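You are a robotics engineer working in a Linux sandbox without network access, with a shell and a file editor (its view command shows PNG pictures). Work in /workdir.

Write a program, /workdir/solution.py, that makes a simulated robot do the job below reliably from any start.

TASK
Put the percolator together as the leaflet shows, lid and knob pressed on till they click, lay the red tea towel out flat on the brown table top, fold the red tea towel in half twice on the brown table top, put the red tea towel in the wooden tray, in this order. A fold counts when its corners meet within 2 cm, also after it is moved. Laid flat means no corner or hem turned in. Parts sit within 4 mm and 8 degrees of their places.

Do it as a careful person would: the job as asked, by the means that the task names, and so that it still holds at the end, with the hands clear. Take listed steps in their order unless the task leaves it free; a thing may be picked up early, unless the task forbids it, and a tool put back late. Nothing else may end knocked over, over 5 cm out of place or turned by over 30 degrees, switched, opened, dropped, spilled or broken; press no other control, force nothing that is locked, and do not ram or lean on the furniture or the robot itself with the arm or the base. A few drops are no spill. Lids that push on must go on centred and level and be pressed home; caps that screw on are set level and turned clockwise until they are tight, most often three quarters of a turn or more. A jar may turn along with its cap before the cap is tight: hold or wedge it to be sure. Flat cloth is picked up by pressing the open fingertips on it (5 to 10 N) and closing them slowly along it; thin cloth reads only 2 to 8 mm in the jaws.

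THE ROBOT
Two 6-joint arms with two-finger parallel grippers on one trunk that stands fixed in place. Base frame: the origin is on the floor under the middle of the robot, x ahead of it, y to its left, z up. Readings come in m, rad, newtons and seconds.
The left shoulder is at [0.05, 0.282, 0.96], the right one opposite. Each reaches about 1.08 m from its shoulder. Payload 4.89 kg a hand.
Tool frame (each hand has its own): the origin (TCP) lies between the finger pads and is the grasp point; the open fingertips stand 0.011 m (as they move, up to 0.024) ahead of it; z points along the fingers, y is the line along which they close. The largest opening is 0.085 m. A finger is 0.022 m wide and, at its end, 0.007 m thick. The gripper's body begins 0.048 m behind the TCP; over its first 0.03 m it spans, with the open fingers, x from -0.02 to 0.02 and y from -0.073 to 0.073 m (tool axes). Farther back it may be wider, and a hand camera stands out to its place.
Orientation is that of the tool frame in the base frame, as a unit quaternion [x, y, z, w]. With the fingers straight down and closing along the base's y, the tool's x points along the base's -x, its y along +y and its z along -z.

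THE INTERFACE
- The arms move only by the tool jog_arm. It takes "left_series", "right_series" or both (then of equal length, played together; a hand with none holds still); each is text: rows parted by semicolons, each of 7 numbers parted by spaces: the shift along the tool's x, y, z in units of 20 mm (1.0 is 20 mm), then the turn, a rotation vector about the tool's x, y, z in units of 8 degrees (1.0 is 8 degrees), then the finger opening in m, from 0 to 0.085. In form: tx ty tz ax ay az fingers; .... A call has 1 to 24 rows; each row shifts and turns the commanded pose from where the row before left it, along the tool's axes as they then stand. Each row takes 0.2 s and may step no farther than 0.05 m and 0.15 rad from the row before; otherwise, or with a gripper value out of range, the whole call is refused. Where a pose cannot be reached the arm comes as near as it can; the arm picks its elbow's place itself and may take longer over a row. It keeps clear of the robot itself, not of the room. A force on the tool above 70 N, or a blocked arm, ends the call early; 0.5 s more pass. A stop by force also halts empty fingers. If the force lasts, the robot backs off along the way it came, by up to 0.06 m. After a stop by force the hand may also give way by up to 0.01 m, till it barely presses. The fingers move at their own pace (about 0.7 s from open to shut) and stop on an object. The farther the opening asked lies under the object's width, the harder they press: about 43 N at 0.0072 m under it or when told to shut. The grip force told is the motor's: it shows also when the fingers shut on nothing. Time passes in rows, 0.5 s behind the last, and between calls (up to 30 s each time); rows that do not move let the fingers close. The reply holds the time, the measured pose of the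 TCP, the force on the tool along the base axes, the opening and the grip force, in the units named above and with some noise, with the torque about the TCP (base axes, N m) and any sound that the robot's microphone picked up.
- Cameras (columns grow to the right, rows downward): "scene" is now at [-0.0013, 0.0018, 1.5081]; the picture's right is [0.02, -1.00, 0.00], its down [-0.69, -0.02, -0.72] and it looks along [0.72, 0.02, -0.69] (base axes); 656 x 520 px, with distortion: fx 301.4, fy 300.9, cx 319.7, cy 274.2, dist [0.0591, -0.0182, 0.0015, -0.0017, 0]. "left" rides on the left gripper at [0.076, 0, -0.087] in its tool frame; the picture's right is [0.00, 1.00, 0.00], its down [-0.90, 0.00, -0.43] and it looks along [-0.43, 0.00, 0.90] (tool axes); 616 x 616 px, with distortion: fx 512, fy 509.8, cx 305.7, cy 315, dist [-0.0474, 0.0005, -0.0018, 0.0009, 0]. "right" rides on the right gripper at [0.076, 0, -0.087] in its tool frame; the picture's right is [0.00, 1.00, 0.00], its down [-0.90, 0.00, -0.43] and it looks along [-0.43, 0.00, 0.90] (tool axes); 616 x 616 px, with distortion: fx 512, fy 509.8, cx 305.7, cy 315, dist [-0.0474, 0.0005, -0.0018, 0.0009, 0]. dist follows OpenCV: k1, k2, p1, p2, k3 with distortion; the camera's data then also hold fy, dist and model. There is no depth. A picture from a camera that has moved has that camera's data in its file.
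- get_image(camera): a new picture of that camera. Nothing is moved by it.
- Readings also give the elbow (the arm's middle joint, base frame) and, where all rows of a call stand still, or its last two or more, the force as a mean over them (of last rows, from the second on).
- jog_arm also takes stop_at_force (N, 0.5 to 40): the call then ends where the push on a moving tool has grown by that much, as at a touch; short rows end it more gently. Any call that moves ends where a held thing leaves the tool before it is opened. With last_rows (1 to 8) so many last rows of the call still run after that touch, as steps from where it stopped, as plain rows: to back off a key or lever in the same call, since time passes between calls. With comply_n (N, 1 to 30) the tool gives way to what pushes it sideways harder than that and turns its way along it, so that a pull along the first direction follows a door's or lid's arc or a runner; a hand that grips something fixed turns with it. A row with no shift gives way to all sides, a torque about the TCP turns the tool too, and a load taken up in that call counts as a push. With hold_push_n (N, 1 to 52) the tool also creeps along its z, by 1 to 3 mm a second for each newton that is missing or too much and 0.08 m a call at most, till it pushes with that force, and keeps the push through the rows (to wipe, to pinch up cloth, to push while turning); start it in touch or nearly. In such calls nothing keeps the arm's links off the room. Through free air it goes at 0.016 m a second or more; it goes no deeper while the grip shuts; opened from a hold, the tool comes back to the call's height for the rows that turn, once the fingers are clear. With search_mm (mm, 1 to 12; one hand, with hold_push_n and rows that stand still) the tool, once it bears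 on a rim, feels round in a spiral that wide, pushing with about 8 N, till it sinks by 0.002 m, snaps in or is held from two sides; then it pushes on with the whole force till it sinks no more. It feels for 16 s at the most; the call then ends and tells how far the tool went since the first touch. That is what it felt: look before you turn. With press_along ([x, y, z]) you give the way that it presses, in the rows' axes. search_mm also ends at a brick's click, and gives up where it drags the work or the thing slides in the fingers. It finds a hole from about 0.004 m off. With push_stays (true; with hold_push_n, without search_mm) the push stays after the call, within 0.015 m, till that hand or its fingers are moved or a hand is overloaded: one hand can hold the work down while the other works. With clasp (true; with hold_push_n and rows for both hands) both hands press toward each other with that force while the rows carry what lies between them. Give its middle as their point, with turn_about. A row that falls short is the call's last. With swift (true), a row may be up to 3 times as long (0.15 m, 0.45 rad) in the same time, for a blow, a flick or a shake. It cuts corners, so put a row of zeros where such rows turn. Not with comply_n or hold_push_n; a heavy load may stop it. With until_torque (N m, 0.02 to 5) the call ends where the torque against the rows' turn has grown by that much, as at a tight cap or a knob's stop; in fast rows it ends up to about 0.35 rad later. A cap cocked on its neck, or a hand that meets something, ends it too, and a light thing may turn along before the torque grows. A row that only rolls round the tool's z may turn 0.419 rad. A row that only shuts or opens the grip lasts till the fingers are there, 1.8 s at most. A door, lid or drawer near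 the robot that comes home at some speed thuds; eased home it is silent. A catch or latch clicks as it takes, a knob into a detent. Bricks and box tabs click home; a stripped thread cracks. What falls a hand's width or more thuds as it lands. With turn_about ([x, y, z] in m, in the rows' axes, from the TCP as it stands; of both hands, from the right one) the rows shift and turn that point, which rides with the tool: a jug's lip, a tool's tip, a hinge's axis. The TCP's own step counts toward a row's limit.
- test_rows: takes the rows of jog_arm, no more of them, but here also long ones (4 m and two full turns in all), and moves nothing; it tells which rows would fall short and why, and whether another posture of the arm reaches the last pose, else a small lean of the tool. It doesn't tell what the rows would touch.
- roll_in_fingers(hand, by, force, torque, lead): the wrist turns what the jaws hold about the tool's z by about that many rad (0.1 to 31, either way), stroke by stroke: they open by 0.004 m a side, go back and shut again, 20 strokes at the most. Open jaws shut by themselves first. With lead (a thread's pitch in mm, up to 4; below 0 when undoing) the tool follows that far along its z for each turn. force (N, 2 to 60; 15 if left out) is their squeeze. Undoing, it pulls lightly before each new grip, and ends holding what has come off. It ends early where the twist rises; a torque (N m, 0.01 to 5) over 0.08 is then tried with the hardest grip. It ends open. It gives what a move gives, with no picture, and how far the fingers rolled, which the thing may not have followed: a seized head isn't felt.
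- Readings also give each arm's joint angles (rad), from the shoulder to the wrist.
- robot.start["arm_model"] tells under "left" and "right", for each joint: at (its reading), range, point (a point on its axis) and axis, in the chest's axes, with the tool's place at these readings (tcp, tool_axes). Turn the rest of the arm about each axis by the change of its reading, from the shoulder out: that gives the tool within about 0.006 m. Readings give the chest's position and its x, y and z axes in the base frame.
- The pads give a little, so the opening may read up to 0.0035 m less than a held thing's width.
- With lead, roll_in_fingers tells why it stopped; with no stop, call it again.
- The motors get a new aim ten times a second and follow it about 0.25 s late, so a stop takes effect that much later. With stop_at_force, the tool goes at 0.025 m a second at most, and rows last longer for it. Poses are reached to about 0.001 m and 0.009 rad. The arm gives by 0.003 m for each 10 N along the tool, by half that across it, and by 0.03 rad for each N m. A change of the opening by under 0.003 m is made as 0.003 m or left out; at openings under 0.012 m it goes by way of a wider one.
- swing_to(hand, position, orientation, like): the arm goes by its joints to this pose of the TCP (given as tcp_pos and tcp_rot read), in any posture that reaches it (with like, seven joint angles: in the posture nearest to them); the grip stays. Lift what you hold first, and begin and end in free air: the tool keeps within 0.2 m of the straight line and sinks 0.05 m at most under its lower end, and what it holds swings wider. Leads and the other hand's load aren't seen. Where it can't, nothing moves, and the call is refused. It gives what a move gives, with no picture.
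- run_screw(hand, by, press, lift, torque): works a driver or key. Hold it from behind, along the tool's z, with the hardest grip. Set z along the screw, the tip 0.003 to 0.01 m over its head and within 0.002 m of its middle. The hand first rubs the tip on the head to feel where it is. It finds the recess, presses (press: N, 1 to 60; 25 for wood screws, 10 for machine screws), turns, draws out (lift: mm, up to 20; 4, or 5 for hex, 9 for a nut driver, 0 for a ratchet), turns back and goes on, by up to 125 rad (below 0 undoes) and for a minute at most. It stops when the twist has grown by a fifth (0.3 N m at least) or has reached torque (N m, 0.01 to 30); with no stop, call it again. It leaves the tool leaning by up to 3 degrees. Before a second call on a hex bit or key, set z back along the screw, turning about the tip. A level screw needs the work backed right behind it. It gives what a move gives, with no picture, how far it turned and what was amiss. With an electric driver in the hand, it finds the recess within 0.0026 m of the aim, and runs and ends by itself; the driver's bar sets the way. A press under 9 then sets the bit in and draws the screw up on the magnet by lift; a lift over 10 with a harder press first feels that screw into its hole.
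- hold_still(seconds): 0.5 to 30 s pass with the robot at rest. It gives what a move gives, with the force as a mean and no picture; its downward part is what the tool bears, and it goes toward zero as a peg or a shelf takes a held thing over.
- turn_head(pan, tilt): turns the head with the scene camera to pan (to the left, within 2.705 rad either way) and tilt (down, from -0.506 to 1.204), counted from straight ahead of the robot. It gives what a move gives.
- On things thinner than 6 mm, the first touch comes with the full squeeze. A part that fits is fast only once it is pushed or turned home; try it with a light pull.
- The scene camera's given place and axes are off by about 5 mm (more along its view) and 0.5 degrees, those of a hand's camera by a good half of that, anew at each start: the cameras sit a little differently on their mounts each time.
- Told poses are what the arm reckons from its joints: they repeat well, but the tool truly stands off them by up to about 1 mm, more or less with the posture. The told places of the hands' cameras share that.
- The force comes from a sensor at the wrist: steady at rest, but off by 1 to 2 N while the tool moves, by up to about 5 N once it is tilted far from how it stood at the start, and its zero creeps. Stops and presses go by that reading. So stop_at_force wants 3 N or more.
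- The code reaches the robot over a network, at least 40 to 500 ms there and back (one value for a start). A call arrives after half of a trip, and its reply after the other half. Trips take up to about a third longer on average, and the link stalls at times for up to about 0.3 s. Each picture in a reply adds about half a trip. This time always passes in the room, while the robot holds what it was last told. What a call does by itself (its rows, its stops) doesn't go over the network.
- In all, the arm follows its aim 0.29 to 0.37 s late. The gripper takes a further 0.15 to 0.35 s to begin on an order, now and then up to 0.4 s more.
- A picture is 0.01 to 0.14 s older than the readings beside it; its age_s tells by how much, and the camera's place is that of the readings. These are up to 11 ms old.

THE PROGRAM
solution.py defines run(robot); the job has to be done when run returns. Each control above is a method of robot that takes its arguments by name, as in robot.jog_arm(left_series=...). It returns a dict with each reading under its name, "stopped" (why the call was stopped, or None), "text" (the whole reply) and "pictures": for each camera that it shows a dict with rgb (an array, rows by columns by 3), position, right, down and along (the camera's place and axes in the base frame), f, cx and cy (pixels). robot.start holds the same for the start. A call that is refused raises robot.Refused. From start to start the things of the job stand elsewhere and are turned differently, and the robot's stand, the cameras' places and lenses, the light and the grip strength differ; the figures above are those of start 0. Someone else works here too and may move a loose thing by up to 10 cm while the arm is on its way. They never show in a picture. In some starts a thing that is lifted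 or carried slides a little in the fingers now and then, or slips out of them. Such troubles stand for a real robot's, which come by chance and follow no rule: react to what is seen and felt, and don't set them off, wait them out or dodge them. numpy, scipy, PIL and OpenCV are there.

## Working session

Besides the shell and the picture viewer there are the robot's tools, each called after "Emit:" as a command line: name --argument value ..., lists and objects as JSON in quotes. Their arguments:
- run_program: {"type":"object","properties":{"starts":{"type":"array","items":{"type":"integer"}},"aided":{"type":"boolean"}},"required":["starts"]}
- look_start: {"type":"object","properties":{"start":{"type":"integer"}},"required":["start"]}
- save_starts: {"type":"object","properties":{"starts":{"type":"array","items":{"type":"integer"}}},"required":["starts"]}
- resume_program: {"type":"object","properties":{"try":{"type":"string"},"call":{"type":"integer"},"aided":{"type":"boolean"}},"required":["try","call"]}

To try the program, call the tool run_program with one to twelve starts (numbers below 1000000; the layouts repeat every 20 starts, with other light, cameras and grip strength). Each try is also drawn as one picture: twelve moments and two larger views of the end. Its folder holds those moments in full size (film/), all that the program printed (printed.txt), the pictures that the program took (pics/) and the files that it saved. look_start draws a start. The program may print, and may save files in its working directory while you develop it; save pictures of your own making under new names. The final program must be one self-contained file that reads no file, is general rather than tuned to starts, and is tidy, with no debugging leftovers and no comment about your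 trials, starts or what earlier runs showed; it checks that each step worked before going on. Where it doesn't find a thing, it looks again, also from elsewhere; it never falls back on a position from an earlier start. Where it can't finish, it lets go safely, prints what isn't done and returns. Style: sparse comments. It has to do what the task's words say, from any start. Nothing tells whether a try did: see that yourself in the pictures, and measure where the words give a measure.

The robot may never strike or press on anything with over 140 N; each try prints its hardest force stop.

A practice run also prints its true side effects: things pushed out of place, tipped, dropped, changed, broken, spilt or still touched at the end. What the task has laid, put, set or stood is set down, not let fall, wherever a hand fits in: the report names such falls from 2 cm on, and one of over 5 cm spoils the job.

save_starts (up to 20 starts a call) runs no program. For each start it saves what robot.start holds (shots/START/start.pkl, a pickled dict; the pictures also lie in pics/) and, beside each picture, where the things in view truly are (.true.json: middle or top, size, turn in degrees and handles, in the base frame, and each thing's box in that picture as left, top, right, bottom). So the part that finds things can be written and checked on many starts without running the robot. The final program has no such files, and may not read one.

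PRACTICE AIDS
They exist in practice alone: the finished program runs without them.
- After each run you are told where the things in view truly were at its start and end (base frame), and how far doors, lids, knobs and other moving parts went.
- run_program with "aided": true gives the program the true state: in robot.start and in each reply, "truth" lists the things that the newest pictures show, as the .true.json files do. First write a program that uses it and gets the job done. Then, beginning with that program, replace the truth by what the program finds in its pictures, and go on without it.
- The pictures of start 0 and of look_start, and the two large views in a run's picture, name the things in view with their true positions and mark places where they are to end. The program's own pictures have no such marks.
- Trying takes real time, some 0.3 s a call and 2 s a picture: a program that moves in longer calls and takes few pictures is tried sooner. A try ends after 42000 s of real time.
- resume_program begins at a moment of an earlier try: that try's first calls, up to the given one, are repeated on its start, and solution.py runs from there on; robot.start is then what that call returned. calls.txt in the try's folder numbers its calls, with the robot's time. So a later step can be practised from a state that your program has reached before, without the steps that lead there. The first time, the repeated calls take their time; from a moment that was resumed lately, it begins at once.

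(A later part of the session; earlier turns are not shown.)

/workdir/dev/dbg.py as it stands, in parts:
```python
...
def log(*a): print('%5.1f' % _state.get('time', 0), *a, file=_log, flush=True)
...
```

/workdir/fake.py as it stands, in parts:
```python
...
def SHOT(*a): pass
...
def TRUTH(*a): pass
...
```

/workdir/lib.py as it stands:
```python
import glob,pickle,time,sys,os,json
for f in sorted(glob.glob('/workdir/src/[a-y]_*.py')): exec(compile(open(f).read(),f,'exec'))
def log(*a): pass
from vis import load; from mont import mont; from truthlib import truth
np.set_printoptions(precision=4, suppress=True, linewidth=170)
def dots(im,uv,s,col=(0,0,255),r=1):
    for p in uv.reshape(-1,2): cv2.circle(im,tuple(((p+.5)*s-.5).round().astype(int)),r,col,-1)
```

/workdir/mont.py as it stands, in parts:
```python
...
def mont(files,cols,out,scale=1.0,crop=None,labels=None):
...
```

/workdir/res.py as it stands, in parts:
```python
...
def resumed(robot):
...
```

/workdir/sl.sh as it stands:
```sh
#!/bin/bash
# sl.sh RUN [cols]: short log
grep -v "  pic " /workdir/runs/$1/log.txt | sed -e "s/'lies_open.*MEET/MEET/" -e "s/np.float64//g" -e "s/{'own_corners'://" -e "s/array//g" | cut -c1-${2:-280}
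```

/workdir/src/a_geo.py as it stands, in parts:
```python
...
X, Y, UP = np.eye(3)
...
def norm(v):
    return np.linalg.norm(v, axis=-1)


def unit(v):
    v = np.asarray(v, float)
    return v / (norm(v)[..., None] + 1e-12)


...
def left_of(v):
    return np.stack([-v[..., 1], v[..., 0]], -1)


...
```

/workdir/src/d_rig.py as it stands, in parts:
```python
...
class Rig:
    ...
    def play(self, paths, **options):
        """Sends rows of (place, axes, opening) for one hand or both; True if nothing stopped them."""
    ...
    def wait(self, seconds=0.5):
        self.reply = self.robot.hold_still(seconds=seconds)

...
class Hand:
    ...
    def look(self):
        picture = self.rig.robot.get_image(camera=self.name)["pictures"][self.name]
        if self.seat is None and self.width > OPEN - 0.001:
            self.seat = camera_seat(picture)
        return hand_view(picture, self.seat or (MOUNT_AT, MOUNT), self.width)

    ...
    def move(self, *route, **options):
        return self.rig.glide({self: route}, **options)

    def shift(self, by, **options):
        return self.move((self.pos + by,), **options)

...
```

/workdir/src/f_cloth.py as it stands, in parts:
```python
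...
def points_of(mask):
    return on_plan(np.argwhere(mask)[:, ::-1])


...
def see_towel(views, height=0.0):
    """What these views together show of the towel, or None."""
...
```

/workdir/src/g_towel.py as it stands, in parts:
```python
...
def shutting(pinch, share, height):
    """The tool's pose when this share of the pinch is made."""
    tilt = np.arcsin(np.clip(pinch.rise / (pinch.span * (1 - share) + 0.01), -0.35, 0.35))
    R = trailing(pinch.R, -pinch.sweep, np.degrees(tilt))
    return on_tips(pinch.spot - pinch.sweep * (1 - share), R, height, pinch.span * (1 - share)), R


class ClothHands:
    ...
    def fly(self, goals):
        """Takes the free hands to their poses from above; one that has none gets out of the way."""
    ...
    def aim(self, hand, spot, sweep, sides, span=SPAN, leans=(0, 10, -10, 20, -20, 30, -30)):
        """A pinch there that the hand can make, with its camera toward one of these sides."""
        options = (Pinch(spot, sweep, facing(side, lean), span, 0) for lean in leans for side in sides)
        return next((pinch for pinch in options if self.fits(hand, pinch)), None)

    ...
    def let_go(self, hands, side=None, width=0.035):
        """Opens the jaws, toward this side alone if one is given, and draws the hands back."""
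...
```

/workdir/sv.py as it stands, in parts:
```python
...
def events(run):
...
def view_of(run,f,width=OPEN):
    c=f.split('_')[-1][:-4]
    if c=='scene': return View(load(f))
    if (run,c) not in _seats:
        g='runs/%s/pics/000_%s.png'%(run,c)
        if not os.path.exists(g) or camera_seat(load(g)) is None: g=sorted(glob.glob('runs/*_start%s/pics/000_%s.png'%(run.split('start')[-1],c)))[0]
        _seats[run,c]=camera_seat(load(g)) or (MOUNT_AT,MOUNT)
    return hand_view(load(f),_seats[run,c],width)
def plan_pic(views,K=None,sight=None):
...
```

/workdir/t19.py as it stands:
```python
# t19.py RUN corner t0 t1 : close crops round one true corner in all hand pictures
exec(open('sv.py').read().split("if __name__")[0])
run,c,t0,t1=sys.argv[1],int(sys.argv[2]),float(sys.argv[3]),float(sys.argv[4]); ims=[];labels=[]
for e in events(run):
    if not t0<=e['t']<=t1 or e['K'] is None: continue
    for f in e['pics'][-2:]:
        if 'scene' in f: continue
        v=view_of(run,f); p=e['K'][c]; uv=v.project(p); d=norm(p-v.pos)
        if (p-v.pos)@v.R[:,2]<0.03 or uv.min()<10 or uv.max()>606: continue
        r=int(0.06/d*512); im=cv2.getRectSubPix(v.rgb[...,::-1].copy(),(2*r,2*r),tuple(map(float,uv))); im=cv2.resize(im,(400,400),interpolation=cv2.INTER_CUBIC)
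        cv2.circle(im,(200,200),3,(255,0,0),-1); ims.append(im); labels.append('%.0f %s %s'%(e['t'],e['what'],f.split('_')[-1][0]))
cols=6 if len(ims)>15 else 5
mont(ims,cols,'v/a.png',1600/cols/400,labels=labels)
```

View /workdir/v/a.png

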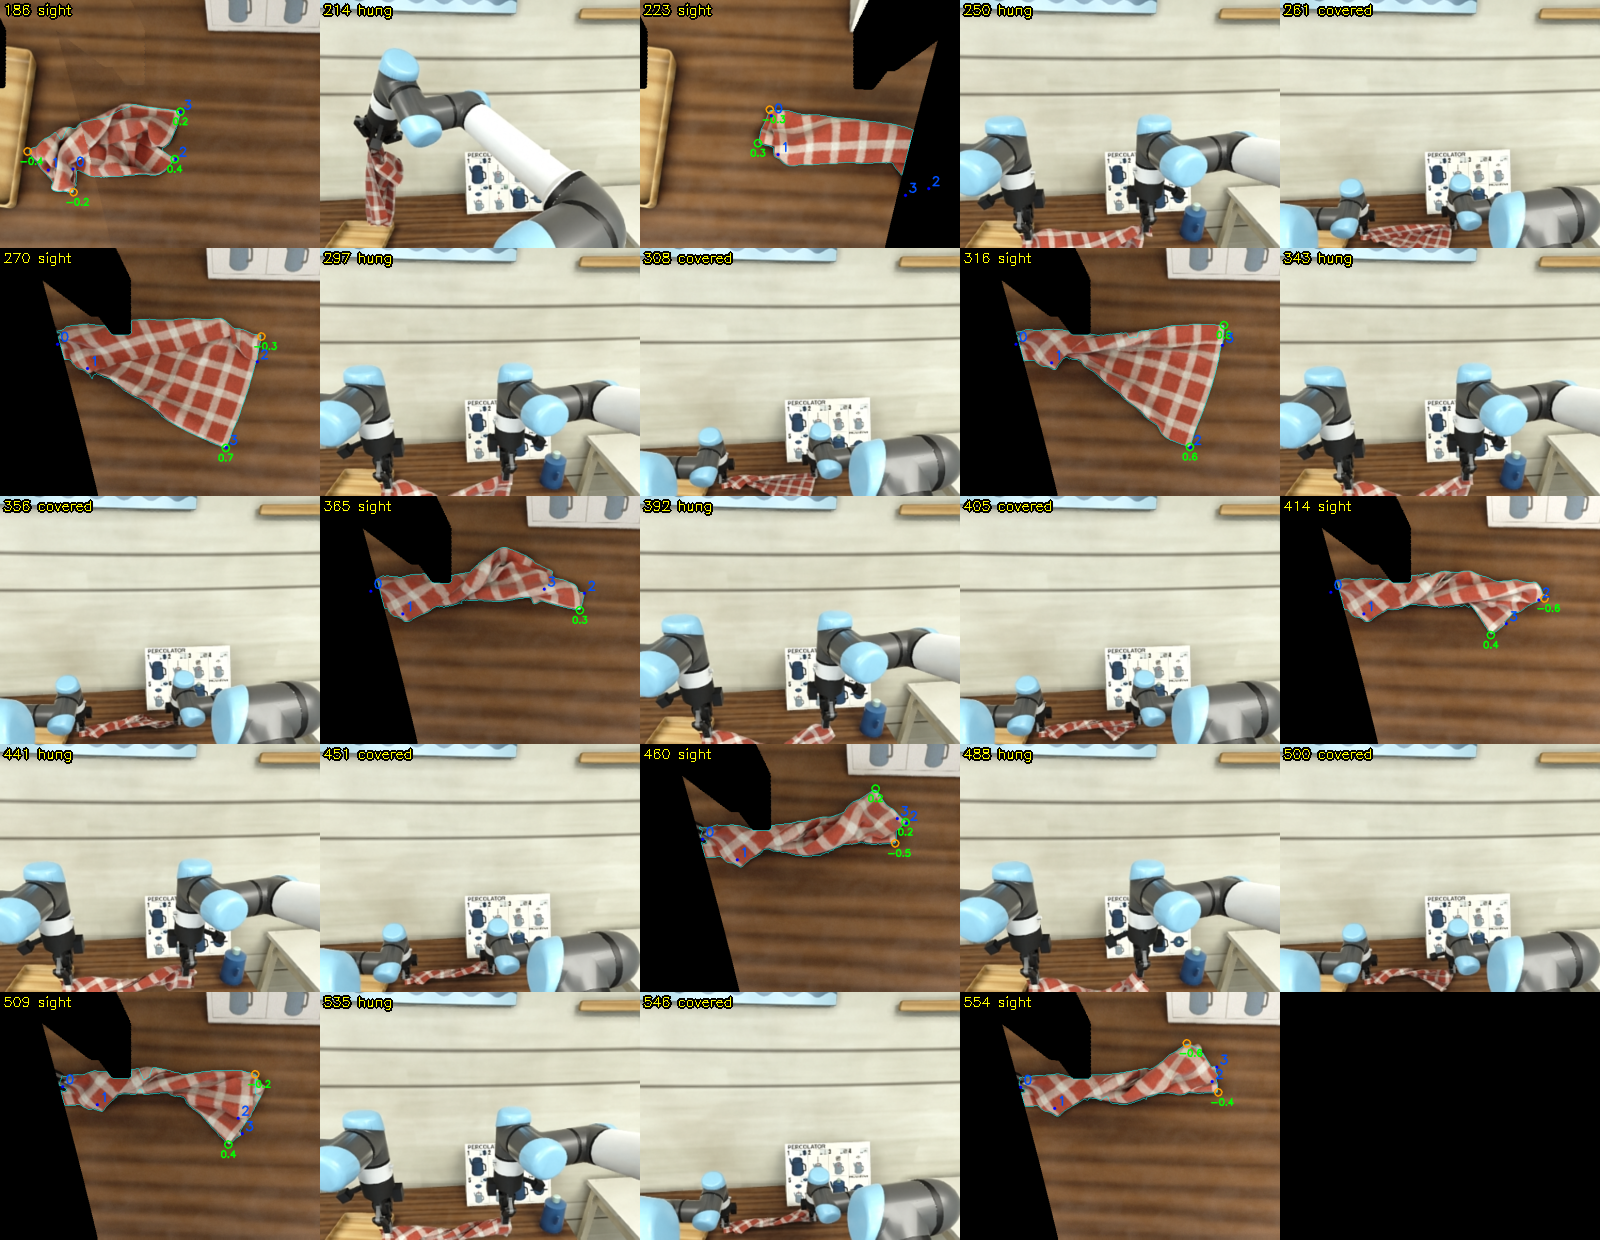

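```bash
cd /workdir && cat > t21.py <<'E'
# t21.py RUN t0 t1: surveys and 'covered' views (plan) with grip widths
exec(open('sv.py').read().split("if __name__")[0])
run=sys.argv[1]; t0,t1=float(sys.argv[2]),float(sys.argv[3]); ims=[];labels=[];w=''
for e in events(run):
    if e['what']=='hung': w=' '.join(re.findall(r'\]\), ([\d.]+)\)',e['line'].split('{')[0]))
    if e['what']=='taut': w+=' g%.3f'%float(e['line'].split()[2])
    if not t0<=e['t']<=t1 or not e['pics']: continue
    if e['what']=='sight':
        fs=e['pics'][-2:]; fs=fs if len({f.split('_')[-1] for f in fs})==len(fs) else fs[-1:]
        vs=[view_of(run,f) for f in fs if 'scene' not in f]; ims.append(plan_pic(vs,e['K'],see_towel(vs))); labels.append('%.0f sight'%e['t'])
    elif e['what']=='covered':
        ims.append(plan_pic([view_of(run,e['pics'][-1])],e['K'])); labels.append('%.0f w %s'%(e['t'],w))
cols=5 if len(ims)>12 else 4 if len(ims)>6 else 3
mont(ims,cols,'v/a.png',1600/cols/620,labels=labels)
E
python3 t21.py 037_start115 170 800 && cp v/a.png v/b.png; python3 t21.py 037_start118 160 800
```

```text
(no output)
```

View /workdir/v/b.png

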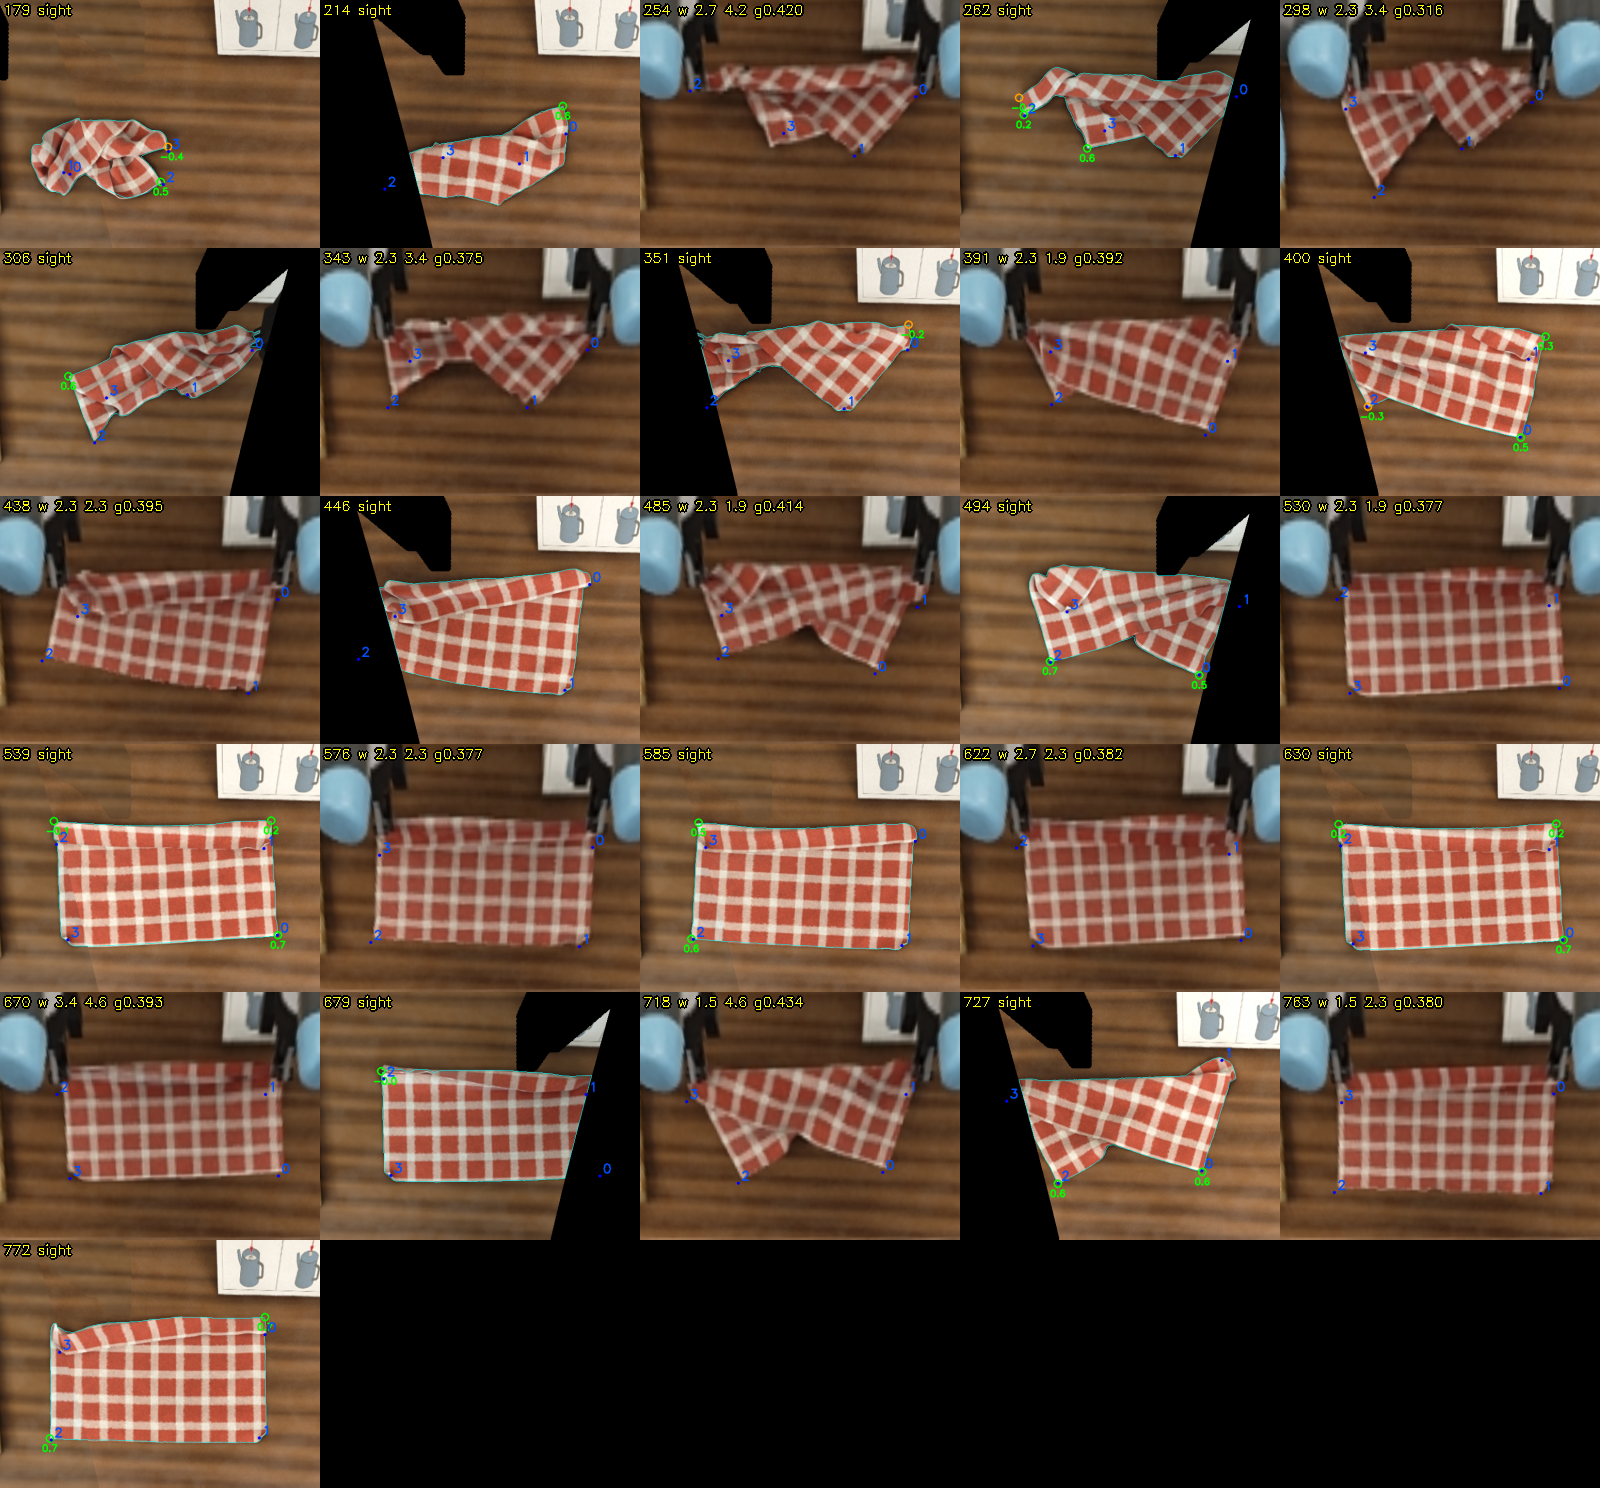

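View /workdir/v/a.png

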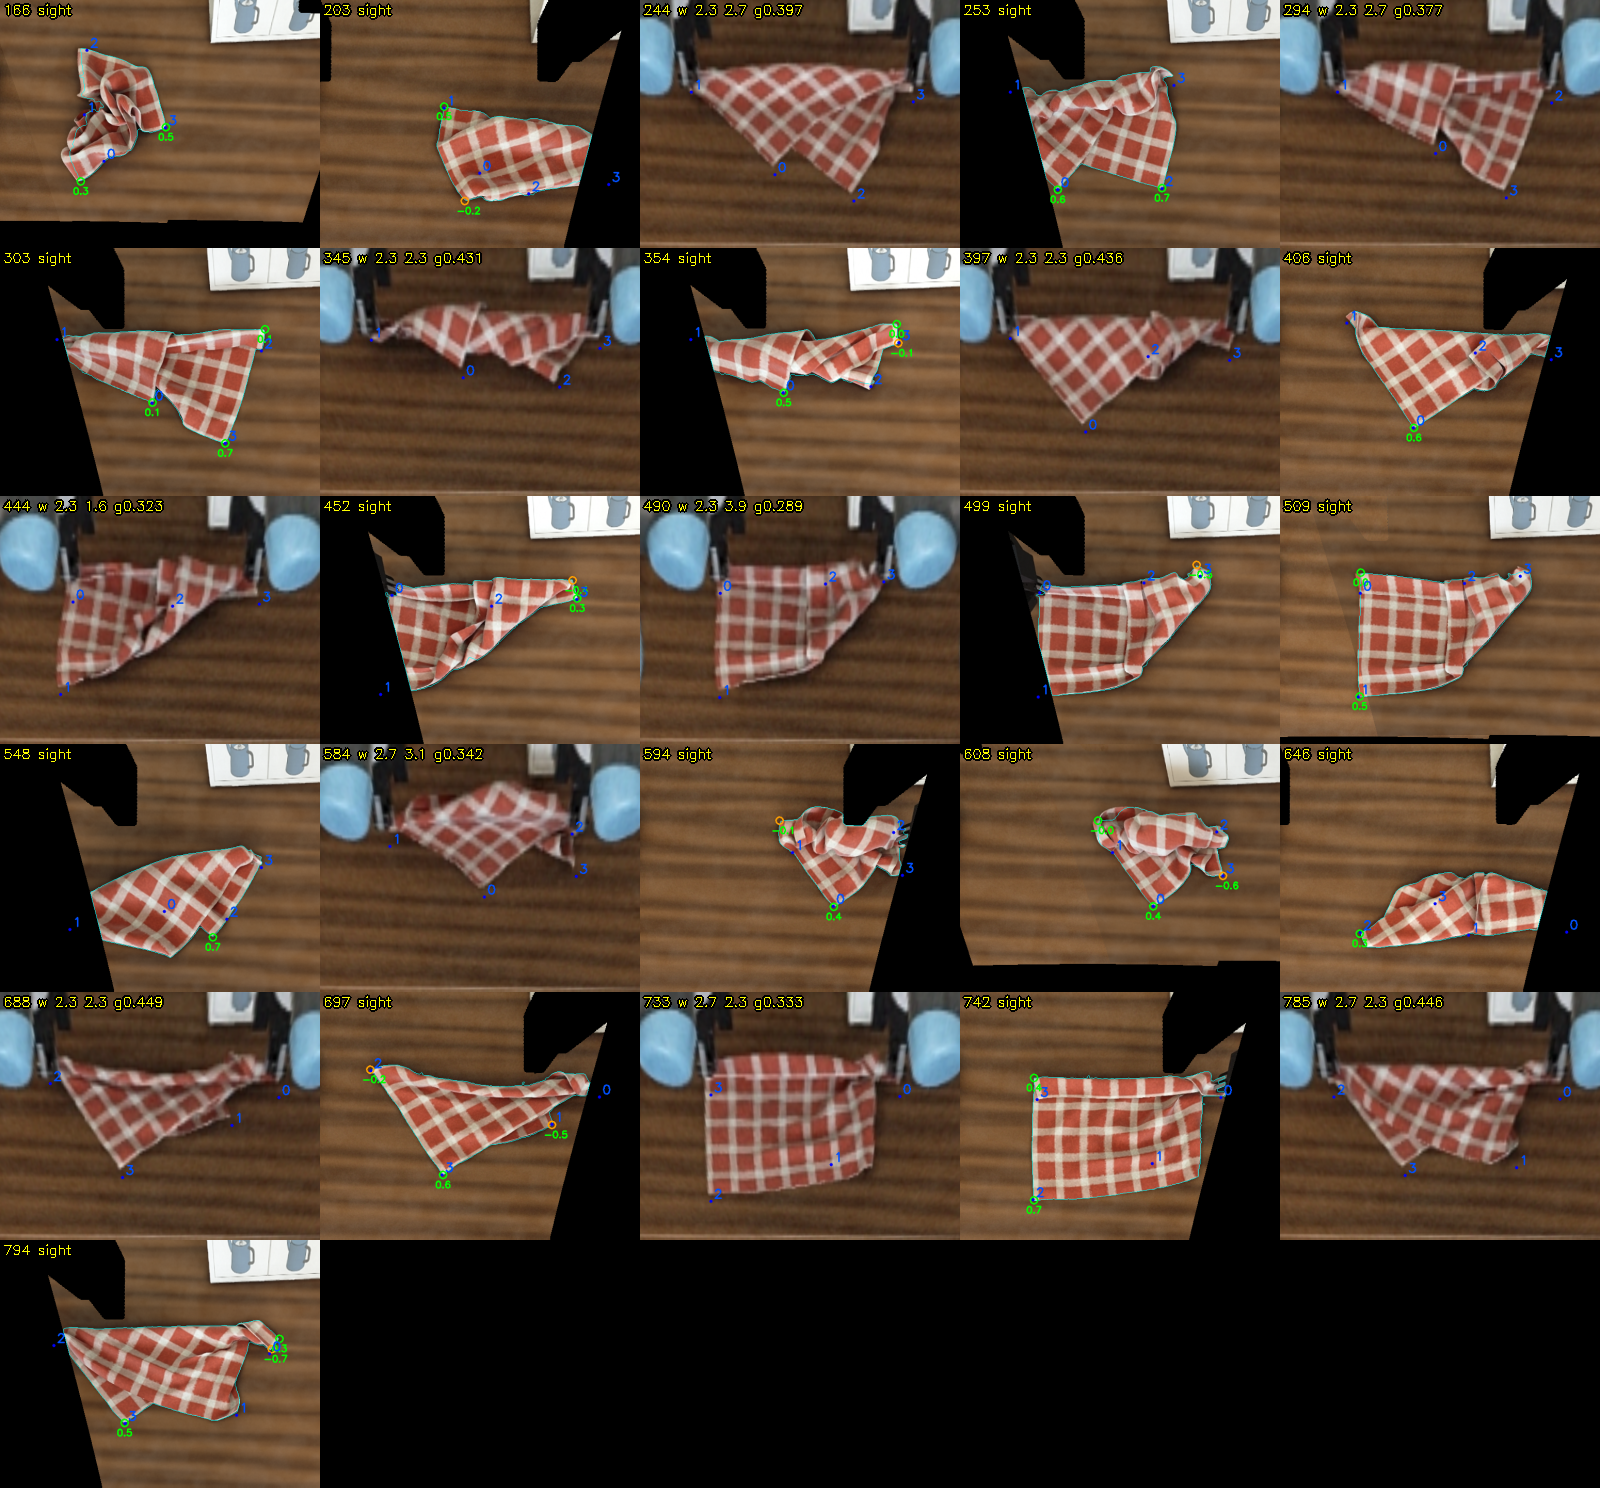

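```bash
cd /workdir && python3 t19.py 037_start115 3 480 800 && cp v/a.png v/b.png && python3 t19.py 037_start115 1 380 800
```

```text
(no output)
```

View /workdir/v/b.png

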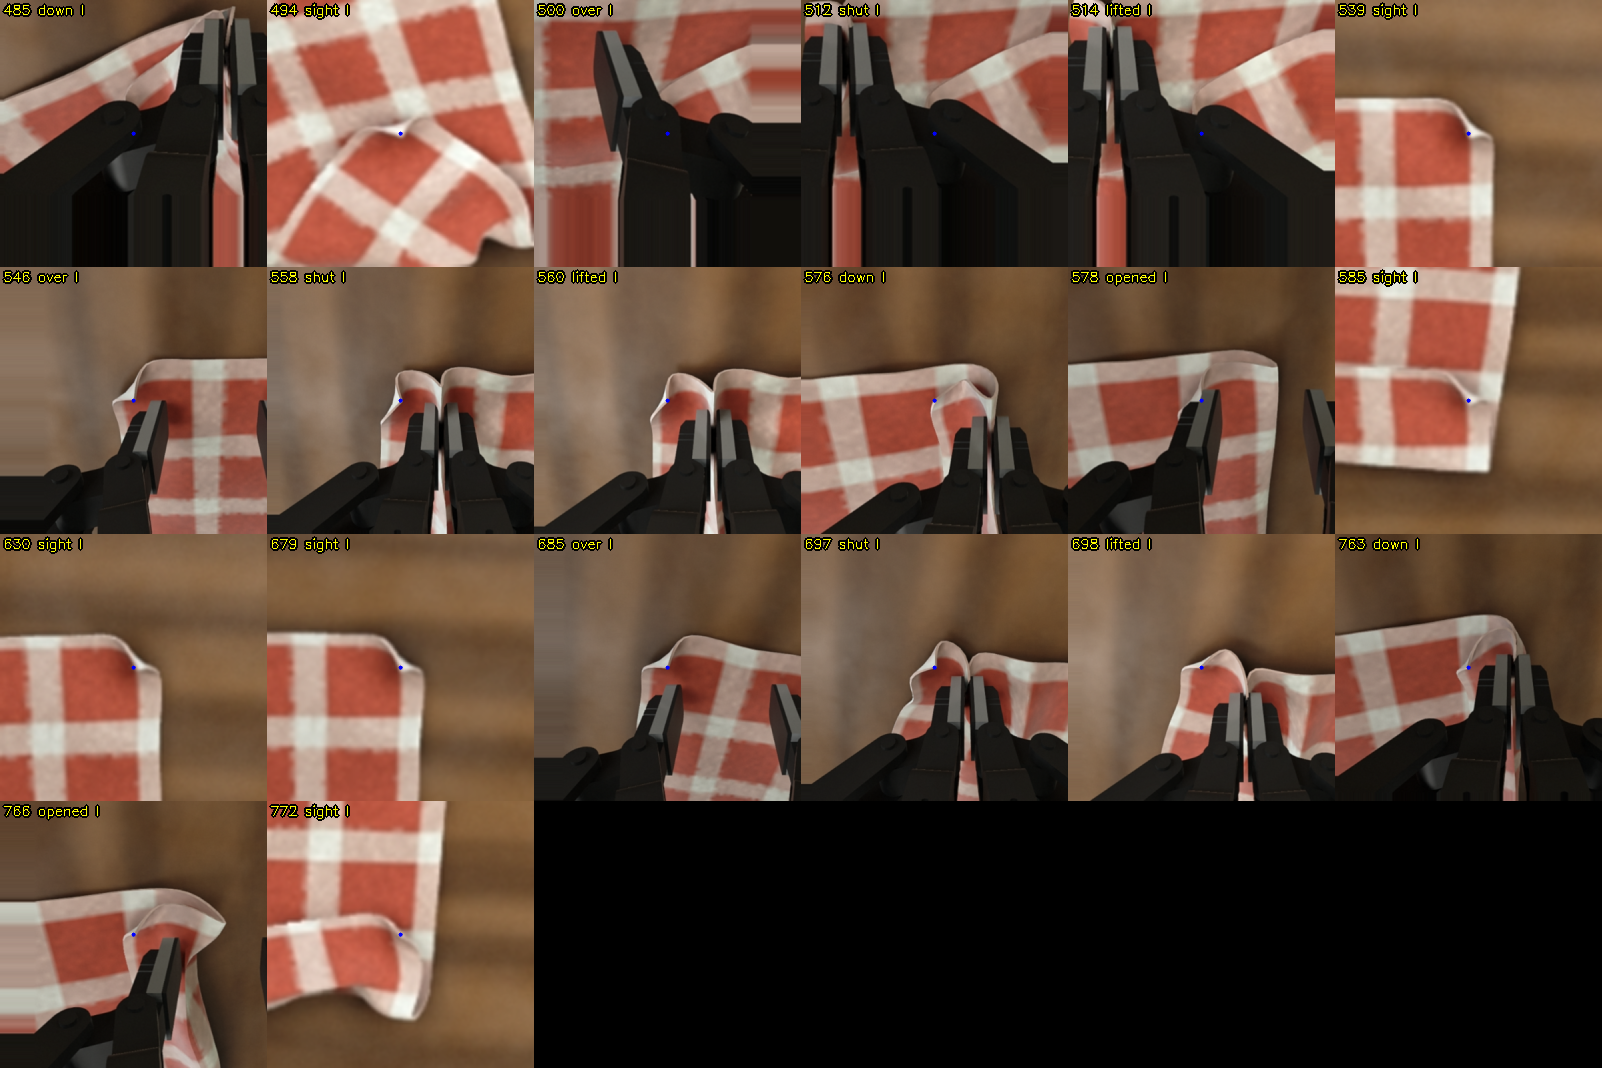

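View /workdir/v/a.png

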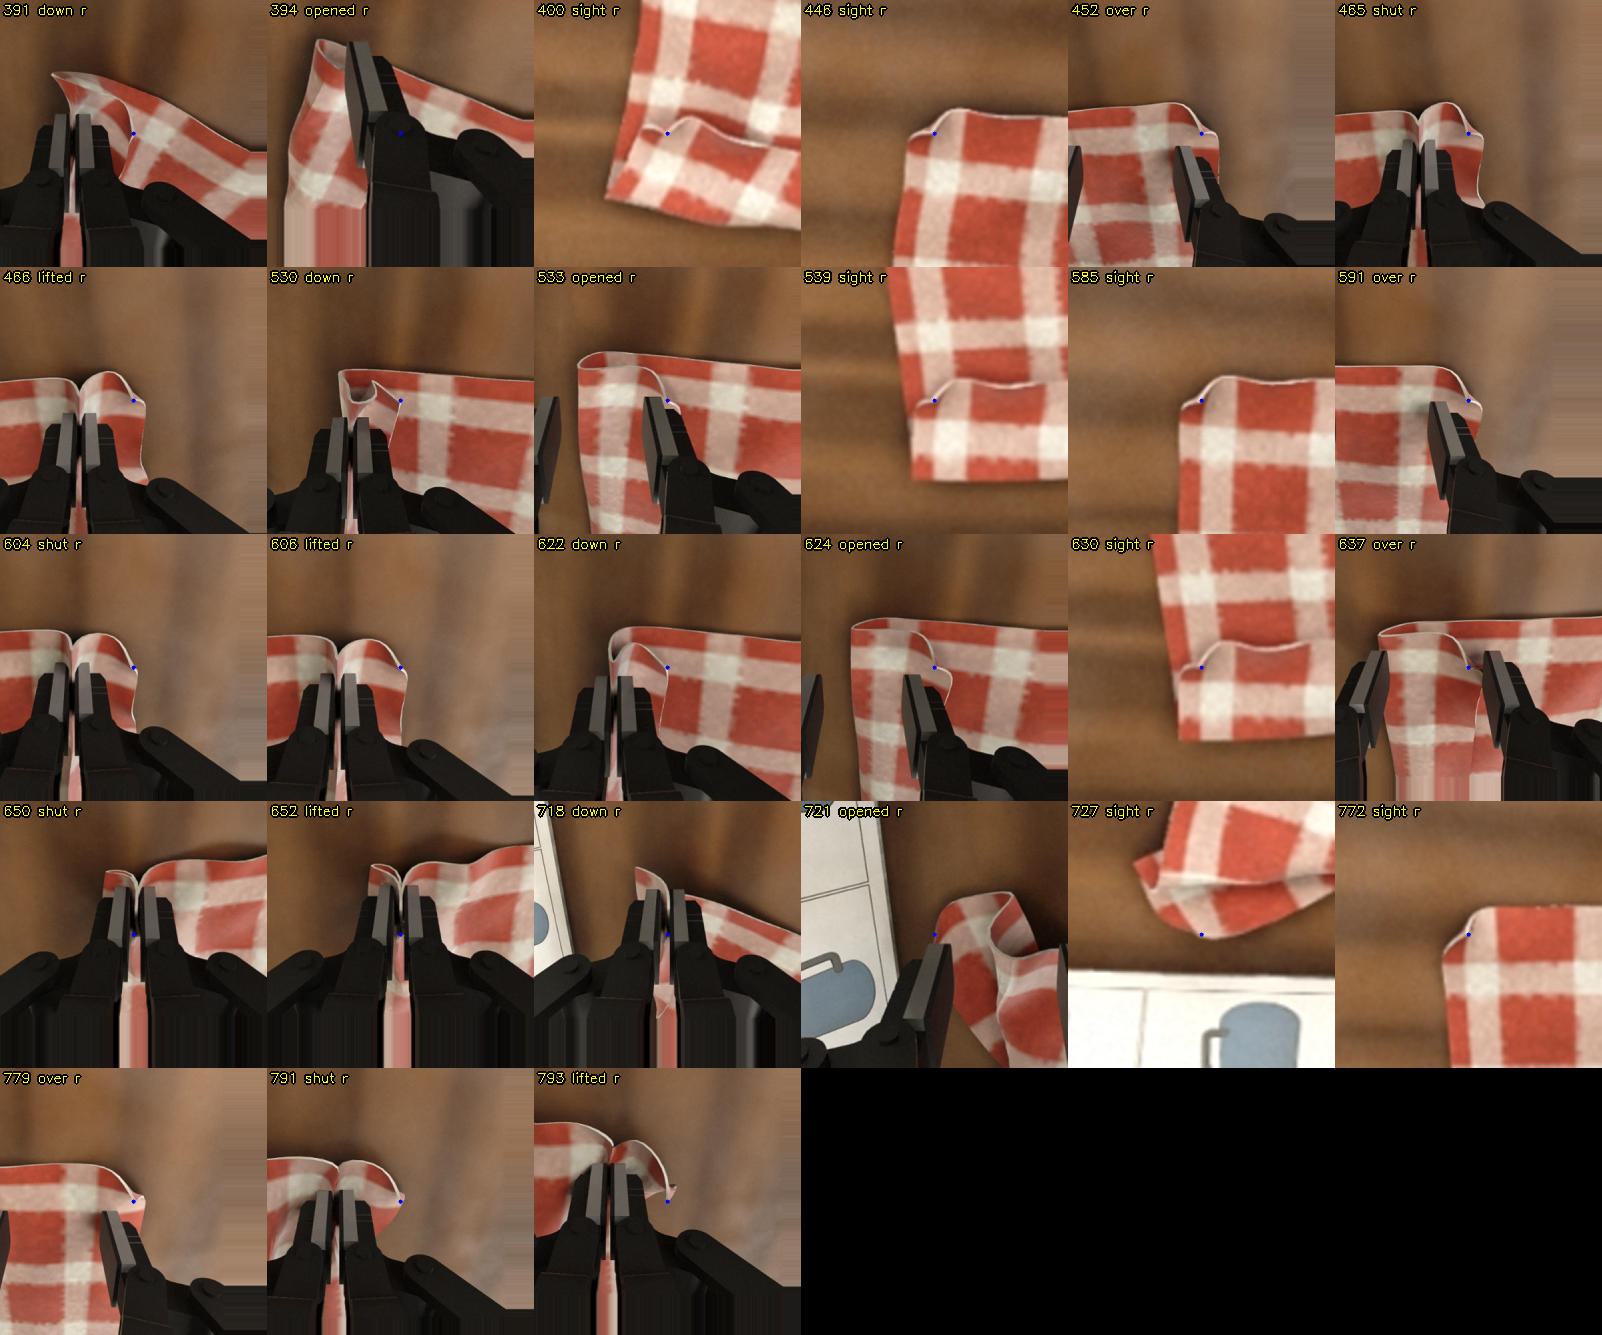

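```bash
cd /workdir && python3 t19.py 037_start115 3 100 490 && cp v/a.png v/b.png && python3 t19.py 037_start115 1 100 400; python3 - <<'E'
import cv2,numpy as np
a,b=cv2.imread('/workdir/v/a.png'),cv2.imread('/workdir/v/b.png')
w=max(a.shape[1],b.shape[1]); p=lambda i:np.pad(i,((0,0),(0,w-i.shape[1]),(0,0)))
cv2.imwrite('/workdir/v/a.png',np.vstack([p(b),p(a)]))
E
```

```text
(no output)
```

View /workdir/v/a.png

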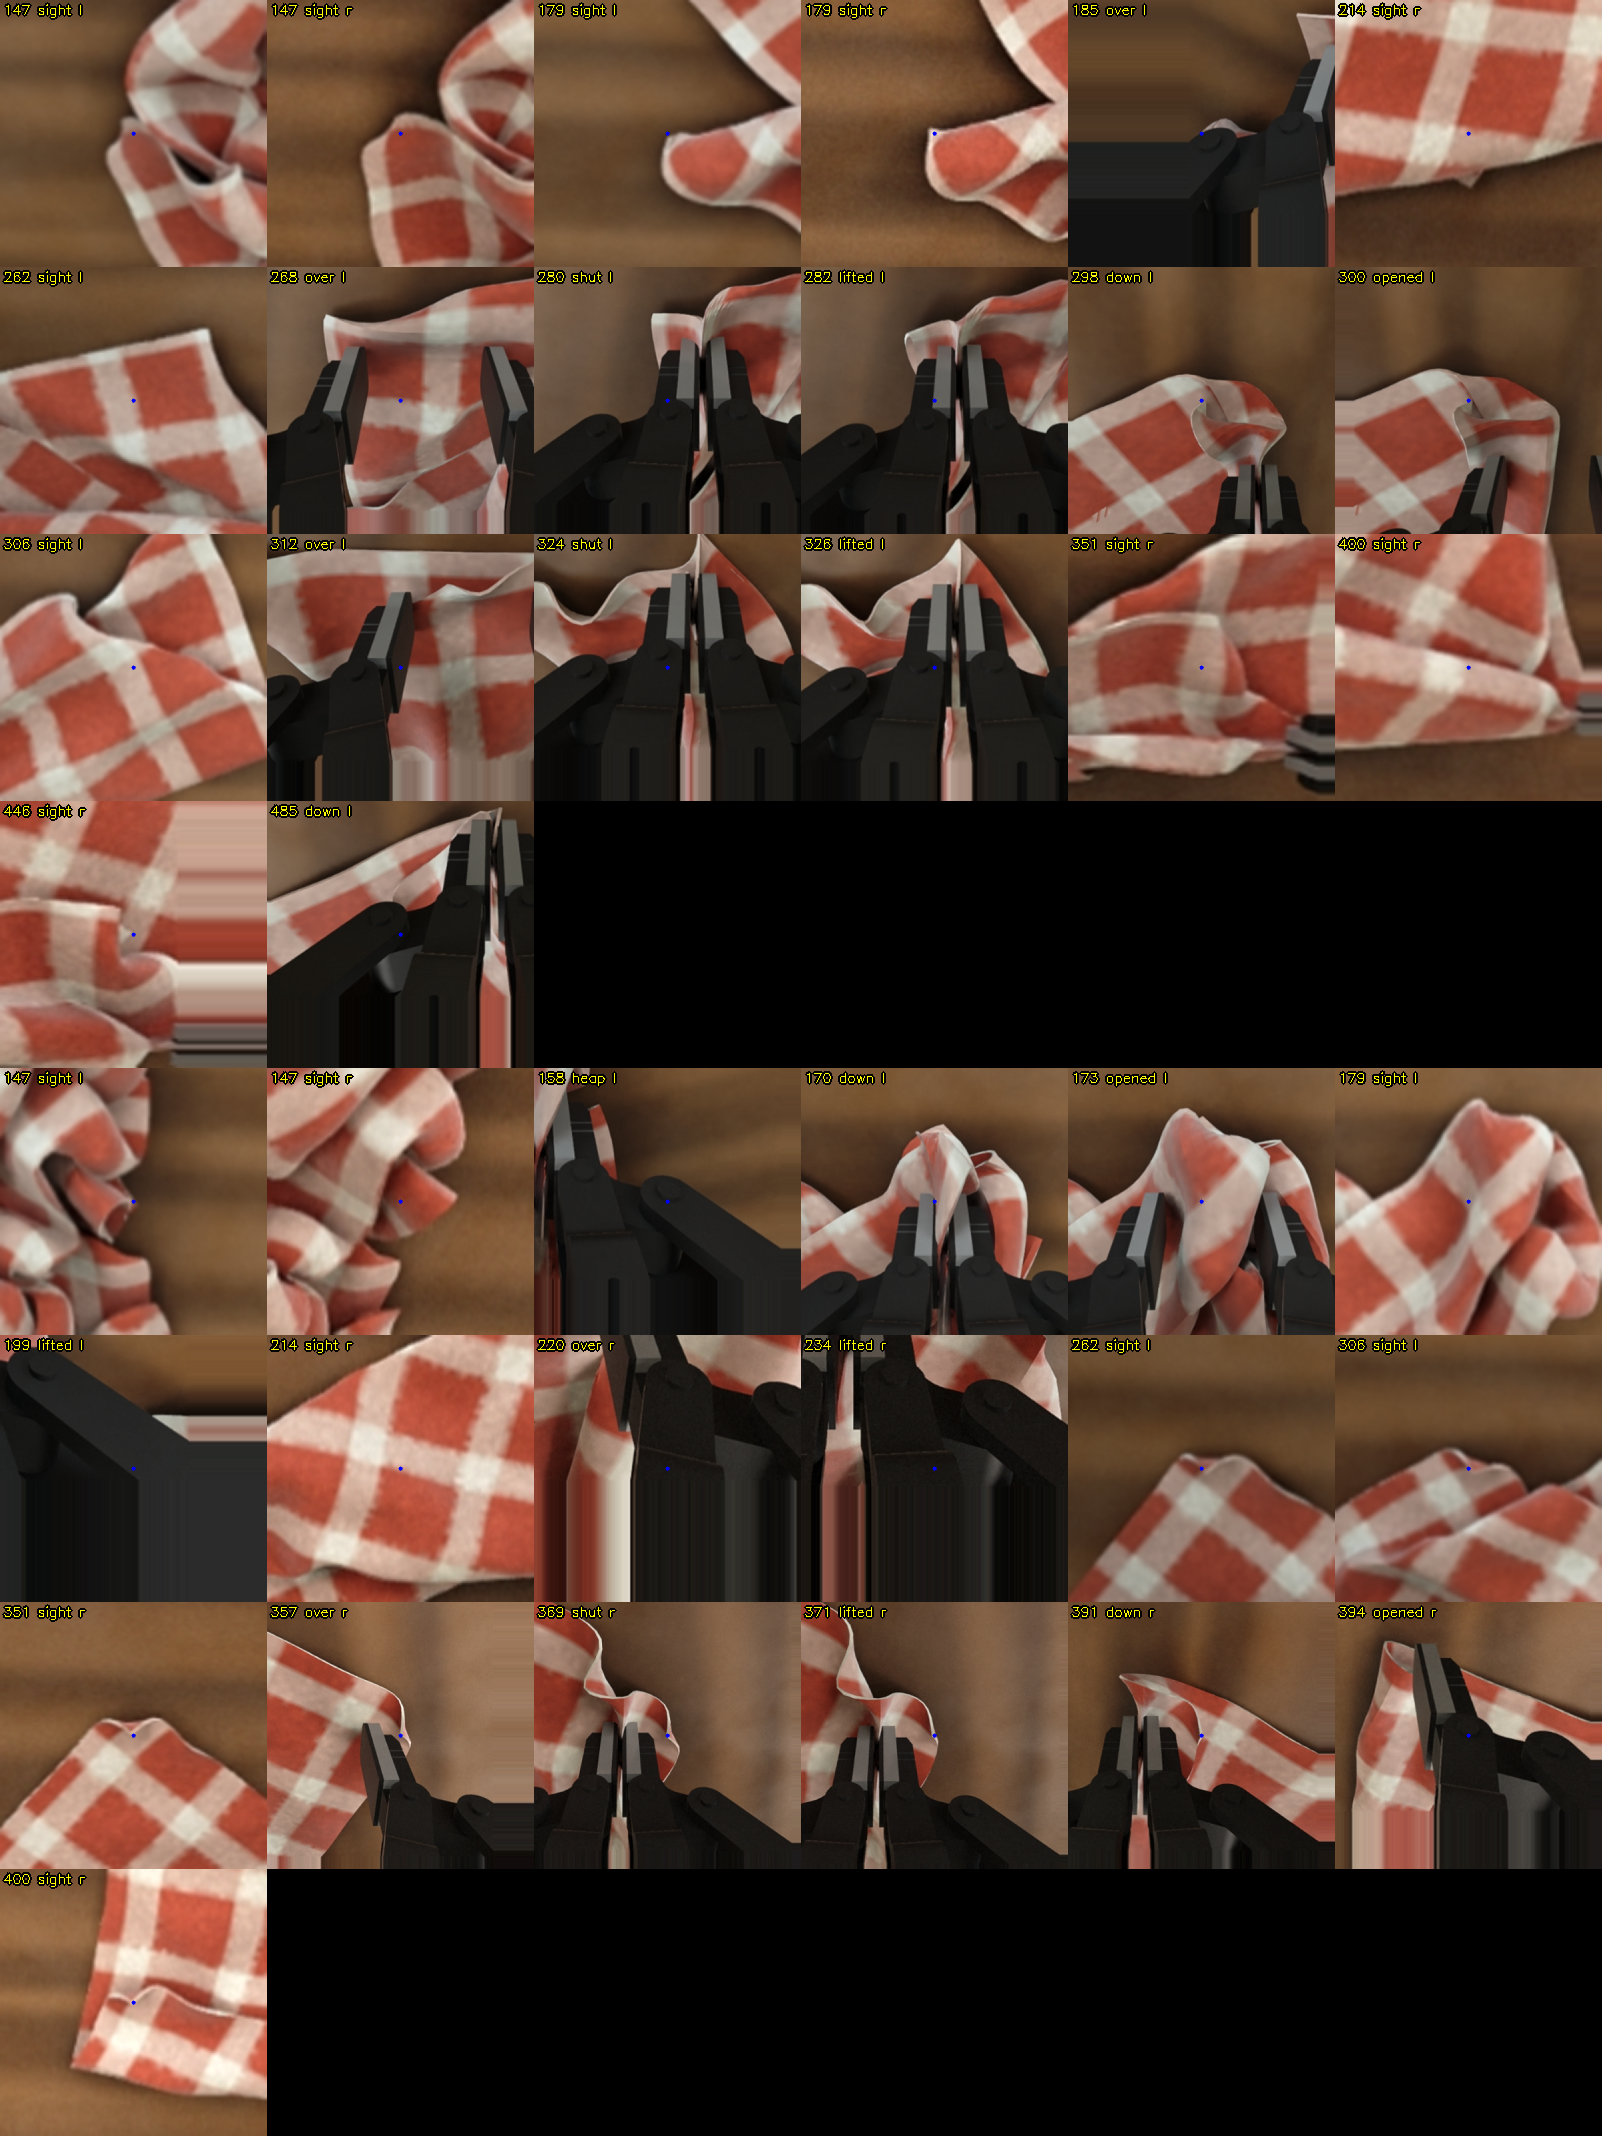

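```bash
cd /workdir; awk '$2>250 && $2<270 || $3>250 && $3<270' runs/037_start115/calls.txt | cut -c1-150 | head -20; head -3 runs/037_start115/calls.txt | cut -c1-150; ./sl.sh 037_start115 420 | awk '$1>250 && $1<265'; cat dev/x5.py
```

```text
152 250.7 s jog_arm
153 253.7 s jog_arm
154 253.8 s get_image
155 254.1 s get_image
156 256.0 s jog_arm
157 256.1 s get_image
158 258.0 s jog_arm
159 262.3 s jog_arm
160 262.3 s get_image
161 265.8 s jog_arm
162 265.9 s get_image
163 268.0 s jog_arm
164 268.1 s get_image
1 2.9 s jog_arm
2 2.9 s get_image
3 6.7 s jog_arm
253.7 covered 0.08 (-0.08-0.03j)  [[0.899, -0.215, 0.752], [0.784, -0.096, 0.752], [0.91, 0.222, 0.744], [0.829, 0.04, 0.741]], 'lies_open': 0.34, 'top_z': 0.783}
253.7 down [(([0.8871, 0.2019, 0.7858]), 2.7, ([-1., -2.,  1.]))]  [[0.899, -0.215, 0.752], [0.784, -0.096, 0.752], [0.91, 0.222, 0.744], [0.829, 0.04, 0.741]], 'lies_open': 0.34, 'top_z': 0.783} 
256.0 opened [(([0.9038, 0.202 , 0.792 ]), 35.7, ([-1.,  0.,  1.]))]  [[0.899, -0.216, 0.752], [0.785, -0.098, 0.752], [0.863, 0.193, 0.741], [0.834, 0.038, 0.741]], 'lies_open': 0.37, 'top_z': 0.784} 
262.3 sight False [ 0.881  -0.0229] [([0.799, 0.072], 93, (0.58)), ([0.864, 0.195], 80, (0.18)), ([0.898, 0.204], 116, (-0.3)), ([0.783, -0.112], 132, (-1.66))]  [[0.899, -0.216, 0.752], [0.785, -0.098, 0.752], [0.863, 0.193, 0.741], [0.834, 0.038, 0.741]], 'lies_open': 0.37, 'top_z': 0.784}
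262.3 == second [0.7992 0.0723] 0.58 0.289 0.406
def run(robot):
    rig,pot,towel=resumed(robot); towel.length,towel.width=0.42,0.28; towel.centre=np.array([0.69,-0.097]); towel.depth=0.21
    try:
        towel.stow(see_towel([rig.left.look(),rig.right.look()]))
        log('stowed', towel.is_stowed())
    except Again as e: log('AGAIN', e)
```

```bash
cd /workdir && cat > dev/x6.py <<'E'
def run(robot):
    rig,pot,towel=resumed(robot); hand=rig.left; towel.holders=[rig.right]
    sight=see_towel([hand.look()])
    towel.let_go([rig.right])
    def iron(fold,out,push,rows,span=0.03):
        p=towel.aim(hand,fold-0.025*out,-span/2*out,(left_of(out),-left_of(out)),span)
        up=p._replace(rise=-0.002)
        towel.fly({hand:(*shutting(up,1,0.06),0)})
        hand.move(shutting(up,1,0.006),speed=0.07)
        SHOT('over',[hand])
        shares=np.r_[[1]*6,np.linspace(1,0,9)[1:],0,0]
        rig.play({hand:[(*shutting(up,made,0.006),span*(1-asked)) for made,asked in zip(shares,np.r_[shares[2:],0,0])]},hold_push_n=4)
        SHOT('swept',[hand])
        if push:
            dz=hand.pos[2]-shutting(up,0,0)[0][2]
            rig.play({hand:[(*shutting(p._replace(rise=r),0,dz),span) for r in [-0.001,0,0.001]+[0.002]*rows]},hold_push_n=push)
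            SHOT('pressed',[hand])
        hand.shift(UP*0.06,speed=0.06)
        SHOT('up',[hand])
        rig.wait(3)
        SHOT('later',[hand])
    K=np.array(TRUTH('red tea towel')['own_corners'])[1][:2]
    P=points_of(sight.mask); near=P[norm(P-K)<0.04]; out=unit(K-near.mean(0))
    line=near[np.abs((near-K)@left_of(out))<0.004]; fold=K+out*((line-K)@out).max()
    log('fold',fold,out,K)
    iron(fold,out,0,0)
    iron(fold,out,8,6)
    iron(fold,out,20,20)
E
python3 res.py 037_start115 dev/x6.py
```

```text
(no output)
```

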